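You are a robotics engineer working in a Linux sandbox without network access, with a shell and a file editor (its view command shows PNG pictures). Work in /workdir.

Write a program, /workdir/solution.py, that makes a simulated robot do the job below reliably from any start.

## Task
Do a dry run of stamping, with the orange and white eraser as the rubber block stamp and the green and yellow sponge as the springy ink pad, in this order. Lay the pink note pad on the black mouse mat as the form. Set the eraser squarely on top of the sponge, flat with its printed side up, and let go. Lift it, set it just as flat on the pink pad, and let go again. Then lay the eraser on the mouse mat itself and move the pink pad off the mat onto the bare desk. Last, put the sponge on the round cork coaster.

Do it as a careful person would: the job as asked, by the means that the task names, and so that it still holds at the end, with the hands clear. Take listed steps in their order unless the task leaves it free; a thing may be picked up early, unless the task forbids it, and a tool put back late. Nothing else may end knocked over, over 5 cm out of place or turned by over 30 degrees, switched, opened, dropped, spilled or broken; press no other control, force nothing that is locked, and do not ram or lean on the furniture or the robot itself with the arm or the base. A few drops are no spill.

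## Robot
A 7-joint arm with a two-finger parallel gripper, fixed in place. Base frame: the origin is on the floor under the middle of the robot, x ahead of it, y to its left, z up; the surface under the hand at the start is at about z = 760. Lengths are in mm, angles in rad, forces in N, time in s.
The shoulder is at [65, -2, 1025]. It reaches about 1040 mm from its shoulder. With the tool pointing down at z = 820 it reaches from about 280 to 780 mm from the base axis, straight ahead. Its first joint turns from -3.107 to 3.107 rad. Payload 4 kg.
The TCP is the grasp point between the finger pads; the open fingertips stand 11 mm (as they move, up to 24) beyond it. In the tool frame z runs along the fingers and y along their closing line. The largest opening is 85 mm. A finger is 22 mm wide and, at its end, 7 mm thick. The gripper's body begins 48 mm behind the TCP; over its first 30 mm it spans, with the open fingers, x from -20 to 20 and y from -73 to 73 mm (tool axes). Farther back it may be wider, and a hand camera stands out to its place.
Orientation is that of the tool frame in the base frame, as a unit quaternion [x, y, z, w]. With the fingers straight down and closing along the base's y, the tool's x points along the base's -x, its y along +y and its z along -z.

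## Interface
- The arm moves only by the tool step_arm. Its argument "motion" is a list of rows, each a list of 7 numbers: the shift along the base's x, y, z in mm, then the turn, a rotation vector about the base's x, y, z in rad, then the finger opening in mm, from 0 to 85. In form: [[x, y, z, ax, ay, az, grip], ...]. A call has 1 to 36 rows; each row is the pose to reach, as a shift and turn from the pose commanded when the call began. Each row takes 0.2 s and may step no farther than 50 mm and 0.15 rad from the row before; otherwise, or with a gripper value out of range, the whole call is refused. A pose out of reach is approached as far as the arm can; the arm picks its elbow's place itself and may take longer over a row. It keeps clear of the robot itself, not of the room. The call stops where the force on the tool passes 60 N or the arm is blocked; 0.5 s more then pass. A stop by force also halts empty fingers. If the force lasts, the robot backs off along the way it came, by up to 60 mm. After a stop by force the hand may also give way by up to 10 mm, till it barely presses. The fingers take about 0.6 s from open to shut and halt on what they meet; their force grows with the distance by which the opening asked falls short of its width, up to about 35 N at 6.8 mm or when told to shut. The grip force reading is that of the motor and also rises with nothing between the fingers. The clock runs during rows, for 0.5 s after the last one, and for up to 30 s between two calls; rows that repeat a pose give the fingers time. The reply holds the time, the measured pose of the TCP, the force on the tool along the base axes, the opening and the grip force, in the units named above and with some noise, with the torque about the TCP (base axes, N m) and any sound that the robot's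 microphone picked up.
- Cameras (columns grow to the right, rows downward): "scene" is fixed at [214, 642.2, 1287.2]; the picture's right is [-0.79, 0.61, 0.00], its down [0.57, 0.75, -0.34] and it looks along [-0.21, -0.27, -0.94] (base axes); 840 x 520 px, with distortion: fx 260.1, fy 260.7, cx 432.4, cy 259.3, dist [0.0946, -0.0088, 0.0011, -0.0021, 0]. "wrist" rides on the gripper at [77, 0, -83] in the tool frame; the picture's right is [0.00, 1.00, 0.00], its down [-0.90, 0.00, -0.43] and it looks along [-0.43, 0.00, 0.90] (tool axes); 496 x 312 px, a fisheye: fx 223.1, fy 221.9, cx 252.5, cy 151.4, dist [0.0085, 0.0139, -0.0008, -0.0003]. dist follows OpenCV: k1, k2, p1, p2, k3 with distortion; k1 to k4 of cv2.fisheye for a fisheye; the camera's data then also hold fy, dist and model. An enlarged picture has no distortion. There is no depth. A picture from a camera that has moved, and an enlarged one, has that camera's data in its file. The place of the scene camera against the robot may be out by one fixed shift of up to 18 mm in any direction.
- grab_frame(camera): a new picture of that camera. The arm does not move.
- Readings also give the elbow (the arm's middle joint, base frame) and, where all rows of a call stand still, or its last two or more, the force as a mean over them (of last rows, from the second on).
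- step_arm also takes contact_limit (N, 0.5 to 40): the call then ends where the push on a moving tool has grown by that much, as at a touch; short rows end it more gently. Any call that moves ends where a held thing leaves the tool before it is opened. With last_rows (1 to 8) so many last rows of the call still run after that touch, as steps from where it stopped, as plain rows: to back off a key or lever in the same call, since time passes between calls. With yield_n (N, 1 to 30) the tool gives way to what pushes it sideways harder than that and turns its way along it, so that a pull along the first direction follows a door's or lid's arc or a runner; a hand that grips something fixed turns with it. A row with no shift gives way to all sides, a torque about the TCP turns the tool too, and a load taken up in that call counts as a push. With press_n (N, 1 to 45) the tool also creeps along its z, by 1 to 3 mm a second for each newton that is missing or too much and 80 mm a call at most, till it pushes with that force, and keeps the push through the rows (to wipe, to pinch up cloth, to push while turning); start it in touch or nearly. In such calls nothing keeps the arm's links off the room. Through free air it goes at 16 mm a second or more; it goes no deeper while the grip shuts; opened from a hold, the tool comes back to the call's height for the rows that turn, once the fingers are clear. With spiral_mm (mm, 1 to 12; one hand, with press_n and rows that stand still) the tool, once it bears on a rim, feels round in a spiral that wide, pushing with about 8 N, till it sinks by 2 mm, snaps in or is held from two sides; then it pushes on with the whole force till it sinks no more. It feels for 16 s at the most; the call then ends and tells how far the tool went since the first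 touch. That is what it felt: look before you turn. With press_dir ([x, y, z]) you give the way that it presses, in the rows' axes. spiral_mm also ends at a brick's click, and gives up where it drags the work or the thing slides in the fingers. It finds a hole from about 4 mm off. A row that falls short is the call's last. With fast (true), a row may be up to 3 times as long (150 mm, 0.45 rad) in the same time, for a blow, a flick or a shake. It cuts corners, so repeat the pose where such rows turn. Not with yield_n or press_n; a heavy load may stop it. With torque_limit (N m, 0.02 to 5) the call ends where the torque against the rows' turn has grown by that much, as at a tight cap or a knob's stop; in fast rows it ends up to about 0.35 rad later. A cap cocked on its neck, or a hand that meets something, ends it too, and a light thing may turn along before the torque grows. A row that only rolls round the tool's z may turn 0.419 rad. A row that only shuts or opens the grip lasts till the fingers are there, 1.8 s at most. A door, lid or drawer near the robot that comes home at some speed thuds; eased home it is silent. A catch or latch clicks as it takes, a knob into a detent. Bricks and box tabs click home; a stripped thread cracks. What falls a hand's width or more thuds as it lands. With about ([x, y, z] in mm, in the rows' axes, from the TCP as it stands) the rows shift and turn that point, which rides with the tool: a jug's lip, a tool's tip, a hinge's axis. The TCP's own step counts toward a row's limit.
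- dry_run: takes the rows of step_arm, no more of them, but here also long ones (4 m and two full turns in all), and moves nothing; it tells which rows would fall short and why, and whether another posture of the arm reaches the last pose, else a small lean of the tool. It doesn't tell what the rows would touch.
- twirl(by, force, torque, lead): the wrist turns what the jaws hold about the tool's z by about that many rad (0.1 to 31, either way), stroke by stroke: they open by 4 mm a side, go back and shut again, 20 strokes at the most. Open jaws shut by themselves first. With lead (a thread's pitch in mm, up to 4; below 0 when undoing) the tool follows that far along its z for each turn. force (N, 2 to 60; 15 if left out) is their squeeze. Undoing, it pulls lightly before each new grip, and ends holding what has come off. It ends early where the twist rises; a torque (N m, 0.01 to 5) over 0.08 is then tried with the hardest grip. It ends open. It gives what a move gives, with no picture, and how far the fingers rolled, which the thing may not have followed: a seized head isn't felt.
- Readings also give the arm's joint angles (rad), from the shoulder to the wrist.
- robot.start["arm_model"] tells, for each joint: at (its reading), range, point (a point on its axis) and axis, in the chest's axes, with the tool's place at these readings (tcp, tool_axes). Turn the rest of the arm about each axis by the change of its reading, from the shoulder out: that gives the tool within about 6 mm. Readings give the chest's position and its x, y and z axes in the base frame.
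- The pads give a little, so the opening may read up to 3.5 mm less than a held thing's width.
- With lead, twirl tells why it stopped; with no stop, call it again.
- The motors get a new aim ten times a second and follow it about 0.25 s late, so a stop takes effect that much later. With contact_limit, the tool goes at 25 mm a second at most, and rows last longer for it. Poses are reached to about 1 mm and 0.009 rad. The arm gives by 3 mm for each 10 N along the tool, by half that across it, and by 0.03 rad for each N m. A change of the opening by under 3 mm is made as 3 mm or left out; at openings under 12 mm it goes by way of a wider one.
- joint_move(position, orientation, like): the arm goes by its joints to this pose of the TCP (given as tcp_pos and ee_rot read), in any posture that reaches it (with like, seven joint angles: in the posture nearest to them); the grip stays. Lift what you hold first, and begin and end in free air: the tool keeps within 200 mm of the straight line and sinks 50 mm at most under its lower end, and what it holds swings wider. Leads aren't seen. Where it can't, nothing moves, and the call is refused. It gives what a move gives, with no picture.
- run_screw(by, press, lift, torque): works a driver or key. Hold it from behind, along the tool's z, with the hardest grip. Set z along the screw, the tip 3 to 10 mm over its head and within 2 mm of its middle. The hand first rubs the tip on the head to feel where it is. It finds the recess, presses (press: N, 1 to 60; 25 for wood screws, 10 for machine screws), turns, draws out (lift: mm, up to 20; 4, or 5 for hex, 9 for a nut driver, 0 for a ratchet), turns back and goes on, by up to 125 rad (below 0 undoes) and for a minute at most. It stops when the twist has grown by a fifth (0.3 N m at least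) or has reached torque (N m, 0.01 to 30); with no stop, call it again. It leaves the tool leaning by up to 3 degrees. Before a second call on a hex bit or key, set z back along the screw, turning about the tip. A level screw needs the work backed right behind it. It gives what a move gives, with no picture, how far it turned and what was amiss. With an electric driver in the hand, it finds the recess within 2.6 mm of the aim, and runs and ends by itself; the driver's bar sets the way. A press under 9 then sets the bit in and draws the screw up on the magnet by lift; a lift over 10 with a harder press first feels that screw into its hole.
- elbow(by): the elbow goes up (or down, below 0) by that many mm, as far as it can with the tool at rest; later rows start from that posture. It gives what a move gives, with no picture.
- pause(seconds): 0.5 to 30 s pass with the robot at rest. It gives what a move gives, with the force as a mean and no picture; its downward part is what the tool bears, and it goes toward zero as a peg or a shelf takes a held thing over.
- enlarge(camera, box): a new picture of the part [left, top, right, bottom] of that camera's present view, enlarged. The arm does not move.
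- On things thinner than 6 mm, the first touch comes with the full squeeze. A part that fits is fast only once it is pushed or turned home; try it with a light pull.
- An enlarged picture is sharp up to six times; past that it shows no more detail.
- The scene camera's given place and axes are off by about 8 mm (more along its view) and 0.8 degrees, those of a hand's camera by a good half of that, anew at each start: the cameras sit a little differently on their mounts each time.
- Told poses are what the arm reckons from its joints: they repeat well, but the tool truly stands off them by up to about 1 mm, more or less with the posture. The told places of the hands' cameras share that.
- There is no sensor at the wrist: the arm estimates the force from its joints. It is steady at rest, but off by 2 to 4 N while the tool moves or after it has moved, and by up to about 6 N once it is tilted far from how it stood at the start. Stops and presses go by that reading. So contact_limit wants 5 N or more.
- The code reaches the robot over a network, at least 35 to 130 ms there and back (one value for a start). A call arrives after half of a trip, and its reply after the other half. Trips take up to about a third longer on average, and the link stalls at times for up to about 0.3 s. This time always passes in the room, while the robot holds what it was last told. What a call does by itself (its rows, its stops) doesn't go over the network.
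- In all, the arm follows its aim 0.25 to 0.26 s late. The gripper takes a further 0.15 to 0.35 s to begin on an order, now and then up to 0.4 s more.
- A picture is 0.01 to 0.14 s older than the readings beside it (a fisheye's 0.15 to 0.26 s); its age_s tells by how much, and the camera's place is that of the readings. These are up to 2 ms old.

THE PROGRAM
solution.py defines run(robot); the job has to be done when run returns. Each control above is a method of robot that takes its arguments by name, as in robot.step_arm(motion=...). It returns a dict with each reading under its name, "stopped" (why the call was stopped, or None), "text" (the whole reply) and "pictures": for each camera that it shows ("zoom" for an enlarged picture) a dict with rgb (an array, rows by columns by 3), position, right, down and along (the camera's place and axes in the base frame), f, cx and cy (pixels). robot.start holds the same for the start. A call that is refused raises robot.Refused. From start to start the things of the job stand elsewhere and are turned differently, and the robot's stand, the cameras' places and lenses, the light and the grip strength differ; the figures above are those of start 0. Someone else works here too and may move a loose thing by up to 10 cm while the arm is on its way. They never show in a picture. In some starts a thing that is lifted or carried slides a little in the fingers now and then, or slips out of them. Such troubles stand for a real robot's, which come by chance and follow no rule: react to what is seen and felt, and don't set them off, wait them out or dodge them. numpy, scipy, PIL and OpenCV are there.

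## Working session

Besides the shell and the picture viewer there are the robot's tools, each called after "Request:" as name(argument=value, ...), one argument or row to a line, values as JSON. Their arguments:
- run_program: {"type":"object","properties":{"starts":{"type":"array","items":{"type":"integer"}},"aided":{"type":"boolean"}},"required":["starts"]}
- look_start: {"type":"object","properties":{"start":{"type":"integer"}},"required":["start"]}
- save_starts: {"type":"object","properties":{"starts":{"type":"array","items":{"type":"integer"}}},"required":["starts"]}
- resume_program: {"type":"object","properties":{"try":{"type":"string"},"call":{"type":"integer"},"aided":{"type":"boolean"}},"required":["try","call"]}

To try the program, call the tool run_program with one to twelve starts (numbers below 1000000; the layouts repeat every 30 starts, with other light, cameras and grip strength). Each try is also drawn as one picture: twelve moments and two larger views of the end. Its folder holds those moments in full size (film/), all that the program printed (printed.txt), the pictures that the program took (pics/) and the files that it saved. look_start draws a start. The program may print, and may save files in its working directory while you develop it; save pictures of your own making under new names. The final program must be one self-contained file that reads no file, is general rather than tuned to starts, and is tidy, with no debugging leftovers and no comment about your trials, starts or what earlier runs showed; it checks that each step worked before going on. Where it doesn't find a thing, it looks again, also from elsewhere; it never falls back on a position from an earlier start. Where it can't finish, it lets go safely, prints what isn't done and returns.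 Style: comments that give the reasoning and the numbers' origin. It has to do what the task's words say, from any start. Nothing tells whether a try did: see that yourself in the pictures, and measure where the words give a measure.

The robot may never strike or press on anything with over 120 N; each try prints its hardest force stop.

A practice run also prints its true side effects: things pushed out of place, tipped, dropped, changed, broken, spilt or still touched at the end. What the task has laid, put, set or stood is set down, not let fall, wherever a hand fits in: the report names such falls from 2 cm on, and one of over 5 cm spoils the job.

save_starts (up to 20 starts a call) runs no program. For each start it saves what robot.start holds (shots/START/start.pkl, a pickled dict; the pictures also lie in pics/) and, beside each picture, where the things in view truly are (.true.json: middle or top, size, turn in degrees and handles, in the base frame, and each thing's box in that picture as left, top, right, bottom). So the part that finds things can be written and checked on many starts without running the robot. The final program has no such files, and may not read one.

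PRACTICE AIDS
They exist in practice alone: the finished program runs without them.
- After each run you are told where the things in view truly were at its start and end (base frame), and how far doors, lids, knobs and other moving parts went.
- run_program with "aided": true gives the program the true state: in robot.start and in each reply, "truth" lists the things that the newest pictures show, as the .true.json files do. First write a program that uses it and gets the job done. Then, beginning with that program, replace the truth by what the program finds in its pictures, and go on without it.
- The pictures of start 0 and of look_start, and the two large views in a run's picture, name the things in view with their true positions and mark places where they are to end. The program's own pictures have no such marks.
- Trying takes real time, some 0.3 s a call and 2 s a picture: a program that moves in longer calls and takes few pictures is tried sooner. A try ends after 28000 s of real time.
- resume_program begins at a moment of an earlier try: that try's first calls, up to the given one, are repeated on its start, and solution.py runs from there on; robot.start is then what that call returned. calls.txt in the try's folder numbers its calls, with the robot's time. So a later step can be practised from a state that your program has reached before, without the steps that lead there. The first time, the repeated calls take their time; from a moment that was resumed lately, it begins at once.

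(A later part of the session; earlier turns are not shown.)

View /workdir/dev/v.png

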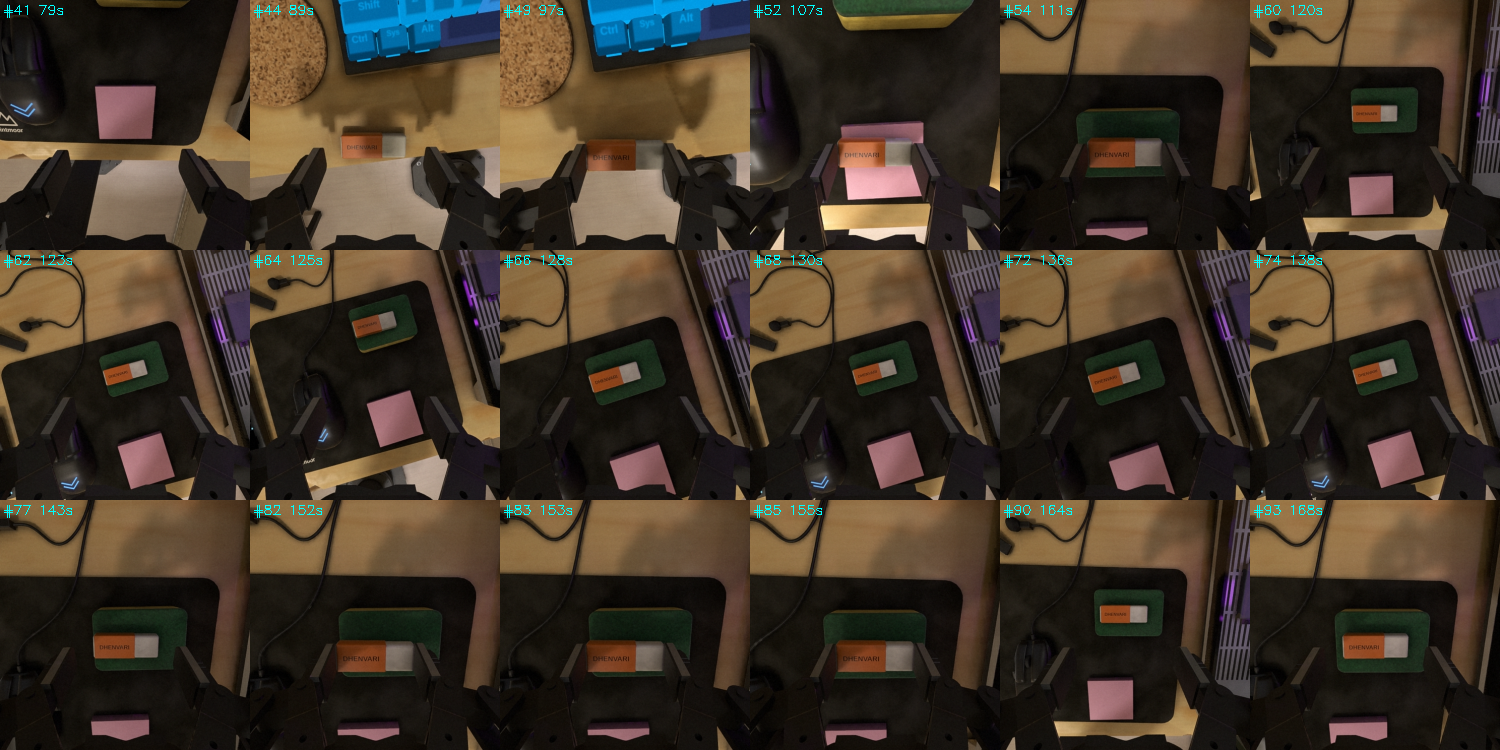

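```bash
cd /workdir && sed -n 1,420p dev/main.py
```

```text
"""A dry run of stamping: pad to mat, eraser to sponge, pad and mat, pad to desk, sponge to coaster.

Everything is found through the hand camera, which is first calibrated on the note pad. The pictures
are gathered in a height map of the desk, and grips, places and routes are chosen on that map. Each
step is looked at afterwards and done again if it did not come off.

Lengths are in mm and angles in rad, in the robot's base frame unless a comment says otherwise.
"""
from collections import namedtuple
from contextlib import suppress

import cv2
import numpy as np
from scipy import ndimage, sparse
from scipy.optimize import least_squares
from scipy.spatial.transform import Rotation


class Mishap(Exception):
    """Something went wrong that another attempt may put right."""


# ------------------------------------------------------------------------------------- geometry

UP = np.array([0.0, 0.0, 1.0])
QUARTER = np.pi / 2


def wrap(angle, period=2 * np.pi):
    return (angle + period / 2) % period - period / 2


def spin(yaw):
    return Rotation.from_rotvec(yaw * UP).as_matrix()


def grid(*axes):
    return np.stack(np.meshgrid(*axes, indexing="ij"), -1).astype(float)


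def disc(diameter):
    return cv2.getStructuringElement(cv2.MORPH_ELLIPSE, (int(diameter) | 1,) * 2)


def morph(mask, operation, diameter):
    return cv2.morphologyEx(mask.astype(np.uint8), operation, disc(diameter)) > 0


class Pose(namedtuple("Pose", "pos axes")):
    """A place, and axes as the columns of a matrix."""

    def apply(self, points):
        return self.pos + points @ self.axes.T

    def local(self, points):
        return (points - self.pos) @ self.axes

    def then(self, other):
        return Pose(self.apply(other.pos), self.axes @ other.axes)

    def inverse(self):
        return Pose(self.local(np.zeros(3)), self.axes.T)

    def shifted(self, by):
        return Pose(self.pos + by, self.axes)

    def distance(self, other):
        return np.linalg.norm((self.pos - other.pos)[:2])

    @property
    def yaw(self):
        return np.arctan2(self.axes[1, 0], self.axes[0, 0])


# --------------------------------------------------------------------------------------- seeing

# Parts of the hand camera's 496 x 312 picture to enlarge: all of it, what lies ahead of the fingers,
# what lies about them, and the very middle.
WIDE, AHEAD, CLOSE, NARROW = [0, 0, 496, 312], [70, 0, 435, 190], [115, 15, 390, 290], [160, 60, 345, 245]


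def white_balance(view, pad):
    """Gains that give the desk top its usual colour. Round the pad, it is the brightest and yellowest thing."""
    around = pad.apply(grid(*[np.arange(-150, 151, 3)] * 2, [0])[:, :, 0])
    r, g, b = cv2.split(cv2.GaussianBlur(view.sample(view.rgb, around), (0, 0), 1.0) + 2)
    red, blue = np.log(r / g), np.log(b / g)
    wood = (red > -0.15) & (red < 0.5) & (blue < -0.25) & (blue > -0.8) & (r < 250)
    if not wood.any():
        return np.ones(3)
    wood &= g >= 0.95 * np.percentile(g[wood], 95)
    wood &= blue <= np.percentile(blue[wood], 40)
    return np.exp([0.19 - np.median(red[wood]), 0, -0.45 - np.median(blue[wood])])


class View:
    """An enlarged, hence undistorted, picture of the hand camera."""

    def __init__(self, picture, mount, gains):
        self.rgb = picture["rgb"].astype(np.float32)
        self.f, self.centre = picture["f"], np.array([picture["cx"], picture["cy"]])
        self.told = Pose(np.array(picture["position"]),
                         np.column_stack([picture[axis] for axis in ("right", "down", "along")]))
        self.correct(mount)
        smooth = cv2.GaussianBlur(self.rgb, (0, 0), 1.0) + 2
        self.clipped = smooth[..., 0] > 252     # overexposed, so that gains would mean nothing
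        self.r, self.g, self.b = cv2.split(np.where(self.clipped[..., None], smooth, smooth * np.float32(gains)))
        # Log ratios of the colours change little with shadow and exposure.
        self.red, self.blue = np.log(self.r / self.g), np.log(self.b / self.g)
        # The desk top is the brightest yellowish thing about, so it gives the scale of brightness.
        self.yellowish = (((self.red > 0.05) | self.clipped) & (self.red < 0.45)
                          & (self.blue < -0.3) & (self.blue > -0.75))
        self.light = self.g / np.percentile(self.g[self.yellowish] if self.yellowish.any() else self.g, 95)

    def correct(self, mount):
        """Allow for how the camera truly sits: a shift and a rotation vector in its own axes."""
        self.camera = self.told.then(Pose(mount[:3], Rotation.from_rotvec(mount[3:]).as_matrix()))

    def project(self, points):
        ahead = self.camera.local(points)
        return ahead[..., :2] / np.maximum(ahead[..., 2:], 1.0) * self.f + self.centre

    def rays(self, pixels):
        return np.column_stack([(pixels - self.centre) / self.f, np.ones(len(pixels))]) @ self.camera.axes.T

    def onto(self, pixels, z):
< truncated lines 183-203 >
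...ef black(view):
    return view.light < 0.35


def orange(view):
    # The glossy sleeve mirrors white and purple light, but stays redder than wood or pad.
    return (((view.red > 0.39) & (view.red < 1.1) & (view.blue < np.minimum(2 * view.red - 1, 0.15)) & (view.g > 14))
            | (view.clipped & (view.red > 0.28) & (view.blue < -0.5)))


def green(view):
    return (view.red < -0.13) & (view.red > -0.9) & (view.blue < -0.13)


def pink(view):
    # Glare washes the paper out; differences of the colours survive that better than their ratios.
    # Among dark things it is overexposed, and is then told from desk and floor by its blue alone.
    red, blue = view.r - view.g, view.b - view.g
    return (((red + blue > np.minimum(26, 0.28 * view.g)) & (blue > -0.25 * red) & (blue < 0.9 * red)
             & (view.red < 0.65) & (view.g > 35)) | (view.clipped & (blue > -1)))


class Thing:
    """A flat thing. Its pose is the middle of its underside, with x along its length.

    It is known by the coloured part of its top: `face` is the size of that, `shift` its place along
    x and `corner` the radius of its corners. `squeeze` is how far below its width the fingers are
    asked to shut, and `lean` the lean of the tool that suits it best.
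    """

    def __init__(self, name, size, colour, face=None, shift=0.0, corner=0.0, squeeze=7.0, lean=0.0):
        self.name, self.size, self.colour = name, np.array(size, float), colour
        self.squeeze, self.lean, self.height = squeeze, lean, size[2]
        self.face = np.array(face or size[:2], float)
        self.middle = np.array([shift, 0, self.height])
        self.sole = grid(*(np.linspace(-side / 2, side / 2, 7) for side in size[:2]), [0]).reshape(-1, 3)
        # Sixteen points on the straight part of each edge of the face, and their outward normals.
        self.normals = np.repeat([[1.0, 0, 0], [-1, 0, 0], [0, 1, 0], [0, -1, 0]], 16, axis=0)
        half = np.r_[self.face / 2, 0]
        along = np.cross(UP, self.normals) * np.tile(np.linspace(-1, 1, 16), 4)[:, None]
        self.rim = self.middle + self.normals * half + along * (half - corner - 2)


# The sizes are those measured on the things. The fingers reach their full force 7 mm under a rigid
# thing's width; the sponge holds with about 7 N when squashed by a third. Upright fingers hold a thin
# thing with the whole width of their tips; the coaster is so far off that the sponge's have to lean.
PAD = Thing("note pad", (76, 76, 10), pink)
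ERASER = Thing("eraser", (62, 22, 12), orange, face=(38, 22.4), shift=-11)
SPONGE = Thing("sponge", (96, 66, 32), green, face=(94.6, 65), corner=7, squeeze=22, lean=0.61)
MAT = Thing("mouse mat", (320, 274, 3), black, corner=20)
COASTER = Thing("coaster", (100, 100, 6), wooden)
DESK = Thing("bare desk", (0, 0, 0), wooden)

# `fit` is the share of the rim at which an edge was seen; `edges` are those pixels, for all the rim.
Sighting = namedtuple("Sighting", "pose fit edges seen")


def find_edges(view, thing, pose, colour, reach):
    """Across each rim point, the innermost strong edge within `reach` that has the colour inside.

    An edge farther out would be the foot of a side or a shadow.
    """
    pixel = view.grain(pose.pos)
    steps = np.arange(-reach - 4 * pixel, reach + 4 * pixel, pixel / 3)
    lines = pose.apply(thing.rim[:, None] + steps[:, None] * thing.normals[:, None])
    slope = ndimage.gaussian_filter1d(view.sample(view.rgb, lines), 2.5, axis=1, order=1, mode="nearest")
    slope = np.linalg.norm(slope, axis=2)
    inside = np.roll(view.sample(colour, lines), 9, axis=1) > 0.5       # three pixels farther in
    peaks = (inside & (slope >= np.roll(slope, 1, 1)) & (slope > np.roll(slope, -1, 1))
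             & (np.abs(steps) < reach + pixel) & (slope > 0.6))
    strength = np.where(peaks, slope, 0)
    first = (strength > 0.5 * strength.max(1, keepdims=True)).argmax(1)
    return view.project(lines[np.arange(len(first)), first]), peaks.any(1)


def misfit(view, thing, pose, edges):
    """How far outside the rim each edge pixel lies, in the plane of the face."""
    eye, rays = pose.local(view.camera.pos), view.rays(edges) @ pose.axes
    hits = eye + rays * (thing.height - eye[2]) / rays[:, 2:]
    return ((hits - thing.rim) * thing.normals).sum(1)


def track(view, thing, guess, height_doubt=2.0):
    """Fit the level face to the picture's edges, from a guess that is a few mm off at most."""
    doubt, colour = np.array([20, 20, height_doubt, 0.3]), thing.colour(view)

    def posed(x):
        return Pose(guess.pos + x[:3] * doubt[:3], spin(guess.yaw + x[3] * doubt[3]))

    def residuals(x):
        off = misfit(view, thing, posed(x), edges)[seen]
        return np.r_[off / np.sqrt(1 + 4 * np.abs(off) / reach), 0.4 * x]      # stray edges count less

    x = np.zeros(4)
    for reach in (1.5 + 0.06 * thing.face[1], 0.8 + 0.03 * thing.face[1], 1.2):
        edges, seen = find_edges(view, thing, posed(x), colour, reach)
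        x = least_squares(residuals, x, method="lm").x
    pose = posed(x)
    seen &= np.abs(misfit(view, thing, pose, edges)) < 0.4 + view.grain(pose.pos)
    # The colour has to fill the face and to end at its rim; a patch of lit keys does neither.
    inner, outer = view.sample(colour, pose.apply(np.array([
        thing.middle + 0.6 * (thing.rim - thing.middle), thing.rim + (4 + thing.height / 2) * thing.normals])))
    return Sighting(pose, seen.mean() * (inner.mean() > 0.5 > outer.mean()), edges, seen)


def guesses(view, thing, level):
    """Poses to fit from, for each patch of the thing's colour, if it lay at height `level`."""
    patches = morph(thing.colour(view), cv2.MORPH_OPEN, 3).astype(np.uint8)
    for outline in cv2.findContours(patches, cv2.RETR_EXTERNAL, cv2.CHAIN_APPROX_SIMPLE)[0]:
        if cv2.contourArea(outline) < 25:
            continue
        points = view.onto(outline[:, 0].astype(float), level + thing.height)
        middle, sides, degrees = cv2.minAreaRect(points[:, :2].astype(np.float32))
        yaw = np.radians(degrees) + QUARTER * (sides[1] > sides[0])
        missing = thing.face - sorted(sides, reverse=True)
        if (np.abs(missing) > 0.55 * thing.face).any():
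            continue
        patch = Pose(np.r_[middle, level + thing.height], spin(yaw))
        if thing is ERASER:
            # Its x points to the white end, which is much bluer than anything that it may lie on.
            ends = np.outer([1, -1], np.linspace(23, 36, 9))[..., None] * [1, 0, 0]
            white = view.sample(view.b * (view.red < 0.22) * (view.blue > -0.3), patch.apply(ends)).mean(1)
            patch = Pose(patch.pos, spin(yaw + np.pi * white.argmax()))
        # A patch of the wrong size is partly hidden or takes in a side: one of its corners is true.
        for shift in grid(*([-m / 2, m / 2] if abs(m) > 5 else [0] for m in missing), [0]).reshape(-1, 3):
            yield Pose(patch.apply(shift - thing.middle), patch.axes)


def has_white_end(view, pose):
    """Whether bare rubber shows beside the sleeve: in any light it is less red by 0.4, and bluer."""
    patch = grid(np.linspace(-7, 7, 8), np.linspace(-8, 8, 5), [0]).reshape(-1, 3) + ERASER.middle
    both = pose.apply(np.array([patch, patch + [ERASER.size[0] / 2, 0, 0]]))
    red, blue = (np.diff(np.median(view.sample(ratio, both), axis=1))[0] for ratio in (view.red, view.blue))
    return red < -0.35 and blue > 0.1


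def best_sighting(view, thing, poses, height_doubt=2.0):
    """The best fit from these poses, or None if not even two sides' worth of edge is there."""
    sightings = [track(view, thing, pose, height_doubt) for pose in poses]
    good = [s for s in sightings if s.fit > 0.45 and (thing is not ERASER or has_white_end(view, s.pose))]
    return max(good, key=lambda s: s.fit, default=None)


def confirms(view, thing, pose):
    """Whether a partly hidden thing is where it should be: a piece of an edge each way will do."""
    sighting = track(view, thing, pose, height_doubt=4)
    return sighting.pose.distance(pose) < 6 and sighting.seen.reshape(2, -1).sum(1).min() >= 4


def shows_print(view, pose):
    """Whether the top of the sleeve bears letters: strokes under 6 mm wide, a quarter darker than it."""
    top = grid(np.arange(-16, 16, 0.3), np.arange(-8, 8, 0.3), [0])[:, :, 0] + ERASER.middle
    red = np.log(view.sample(cv2.GaussianBlur(view.rgb[..., 0], (0, 0), 0.7), pose.apply(top)) + 5)
    return np.percentile(cv2.morphologyEx(red, cv2.MORPH_BLACKHAT, disc(6 / 0.3)), 92) > 0.08


def solve_mount(views, sightings, level=None):
    """Find how the camera sits on the hand from views of the note pad, and the desk's height with it.

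    Returns the mount, the pad's pose and the rms misfit. The mount is off by some 5 mm and 0.01 rad.
    """
    doubt = np.array([5, 5, 5, 0.01, 0.01, 0.01])
    first = sightings[0].pose

    def residuals(x):
        parts = [x[:6], [0 if level is None else 10 * (x[8] - level)]]
        for view, sighting in zip(views, sightings):
            view.correct(x[:6] * doubt)
            alike = wrap(x[9] - sighting.pose.yaw, QUARTER)         # the pad is square
            pose = Pose(x[6:9], spin(sighting.pose.yaw + alike))
            parts.append(misfit(view, PAD, pose, sighting.edges)[sighting.seen] / 2)
        return np.concatenate(parts)

    fit = least_squares(residuals, np.r_[np.zeros(6), first.pos, first.yaw], x_scale="jac")
    return fit.x[:6] * doubt, Pose(fit.x[6:9], spin(fit.x[9])), 2 * np.sqrt(np.mean(fit.fun[7:] ** 2))


def front_edge(view, pad):
    """A frame on the desk's front edge, with y inward: the longest border of wood this side of the pad."""
    wood = morph(wooden(view), cv2.MORPH_OPEN, 3)
    border = np.argwhere(wood & ~morph(wood, cv2.MORPH_ERODE, 3))[:, ::-1].astype(float)
    points = view.onto(border, pad.pos[2]) - pad.pos
    points = points[np.linalg.norm(points, axis=1) < 500]
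    inward = [spin(azimuth(pad.pos) + turn)[:, 0] for turn in np.arange(-1.1, 1.1, 0.008)]
    depths = np.arange(-300, 0, 3.0)
    votes = np.array([np.histogram(points @ normal, depths)[0] for normal in inward])
    which, row = np.unravel_index(votes.argmax(), votes.shape)
    line = points[np.abs(points @ inward[which] - depths[row] - 1.5) < 4]
    if len(line) < 100:
        raise Mishap("the desk's front edge is not to be seen")
    along = np.linalg.svd(line - line.mean(0), full_matrices=False)[2][0]
    along *= np.sign(np.cross(UP, along) @ inward[which])
    foot = line.mean(0) - along * (line.mean(0) @ along)
    return Pose(pad.pos + foot, spin(np.arctan2(along[1], along[0])))


# ------------------------------------------------------------------------------------- the desk

class Desk:
    """A map of the desk top, and where the things of the job were last seen."""

    CELL = 2.0
    CORNER = np.array([-800.0, -100.0])     # of the map, in the frame of the front edge
    # What is not seen to be bare is taken to be as high as what stands there: the keyboard (32) on
    # the desk, the mouse (44) on the mat, the computer beyond the mat. Narrow marks are cables.
    ON_DESK, ON_MAT, BEYOND_MAT, CABLE = 33.0, 45.0, 450.0, 7.0
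    # The monitor's screen hangs over the desk from this depth and height on; from BACK on lie its
    # foot, cables and other clutter, where the hand has no business.
    SCREEN_DEPTH, SCREEN_HEIGHT, BACK = 345.0, 165.0, 420.0

    def __init__(self, frame):
        self.frame, self.level = frame, frame.pos[2]
        self.local = grid(np.arange(self.CORNER[0], 800, self.CELL),
                          np.arange(self.CORNER[1], 500, self.CELL), [0])[:, :, 0]
        self.points, self.depth = frame.apply(self.local), self.local[..., 1]
        self.bare_wood, self.bare_mat = np.zeros(self.depth.shape, bool), np.ones(self.depth.shape, bool)
        self.mouse, self.poses = self.ON_MAT, {}

    def cells(self, points):
        index = np.rint((self.frame.local(points)[..., :2] - self.CORNER) / self.CELL).astype(int)
        return tuple(np.moveaxis(np.clip(index, 0, np.array(self.depth.shape) - 1), -1, 0))

    def cover(self, thing, margin=0.0, pose=None):
        """The cells under a thing."""
        offset = np.abs((pose or self.poses[thing]).local(self.points)[..., :2])
        if thing is COASTER:
            return np.linalg.norm(offset, axis=-1) <= thing.size[0] / 2 + margin
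        return (offset <= thing.size[:2] / 2 + margin).all(-1)

    def hidden(self, view, things):
        """The cells that these things keep the camera from seeing."""
        mask = np.zeros(self.depth.shape, np.uint8)
        for thing, pose in things.items():
            corners = pose.apply(np.vstack([thing.sole, thing.sole + thing.height * UP]))
            shade = self.cells(view.onto(view.project(corners), self.level + MAT.height))
            cv2.fillConvexPoly(mask, cv2.convexHull(np.column_stack(shade[::-1]).astype(np.int32)), 1)
        return morph(mask, cv2.MORPH_DILATE, 10 / self.CELL)

    def beyond_mat(self):
        """How far each cell lies past the end of the mat that is away from the keyboard's side."""
        middle = self.frame.local(self.poses[MAT].pos)[0]
        return np.sign(middle) * (self.local[..., 0] - middle) - MAT.size[0] / 2

    def heights(self, without=()):
        """The height of each cell over the desk top; 0 also in front of the desk."""
        mat = self.cover(MAT)
        unknown = ~np.where(mat, self.bare_mat, self.bare_wood) & (self.depth > 0)
        heights = self.CABLE * morph(unknown, cv2.MORPH_OPEN, 5 / self.CELL)
        solid = np.select([mat, self.beyond_mat() > 0], [self.mouse, self.BEYOND_MAT], self.ON_DESK)
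        heights = np.where(morph(unknown, cv2.MORPH_OPEN, 22 / self.CELL), solid, heights)
        return np.maximum(heights, self.known_heights(without)).astype(np.float32)

    def known_heights(self, without):
        """Those of the mat and the things of the job alone."""
        return np.max([self.cover(thing) * (pose.pos[2] + thing.height - self.level)
                       for thing, pose in self.poses.items() if thing not in without], axis=0)

    def note(self, thing, pose):
        """A thing that lies low has nothing else under it."""
        self.poses[thing] = pose
        if pose.pos[2] < self.level + MAT.height + 1:
            under = self.cover(thing, 3)
            self.bare_wood |= under
            self.bare_mat |= under

    def see_wood(self, view):
        """A cell is bare once any picture has shown wood there; others may have had it hidden."""
        near = np.linalg.norm(self.points - view.camera.pos, axis=-1) < 2.2 * view.f     # pixels under 2.2 mm
        self.bare_wood |= near & (view.sample(wooden(view), self.points) > 0.5)

    def see_things(self, view, held=None):
        """Note which of the three loose things the picture shows, and return them."""
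        seen = []
        for thing in (SPONGE, PAD, ERASER):     # the eraser last: it may lie on the others
            if thing is held:
```

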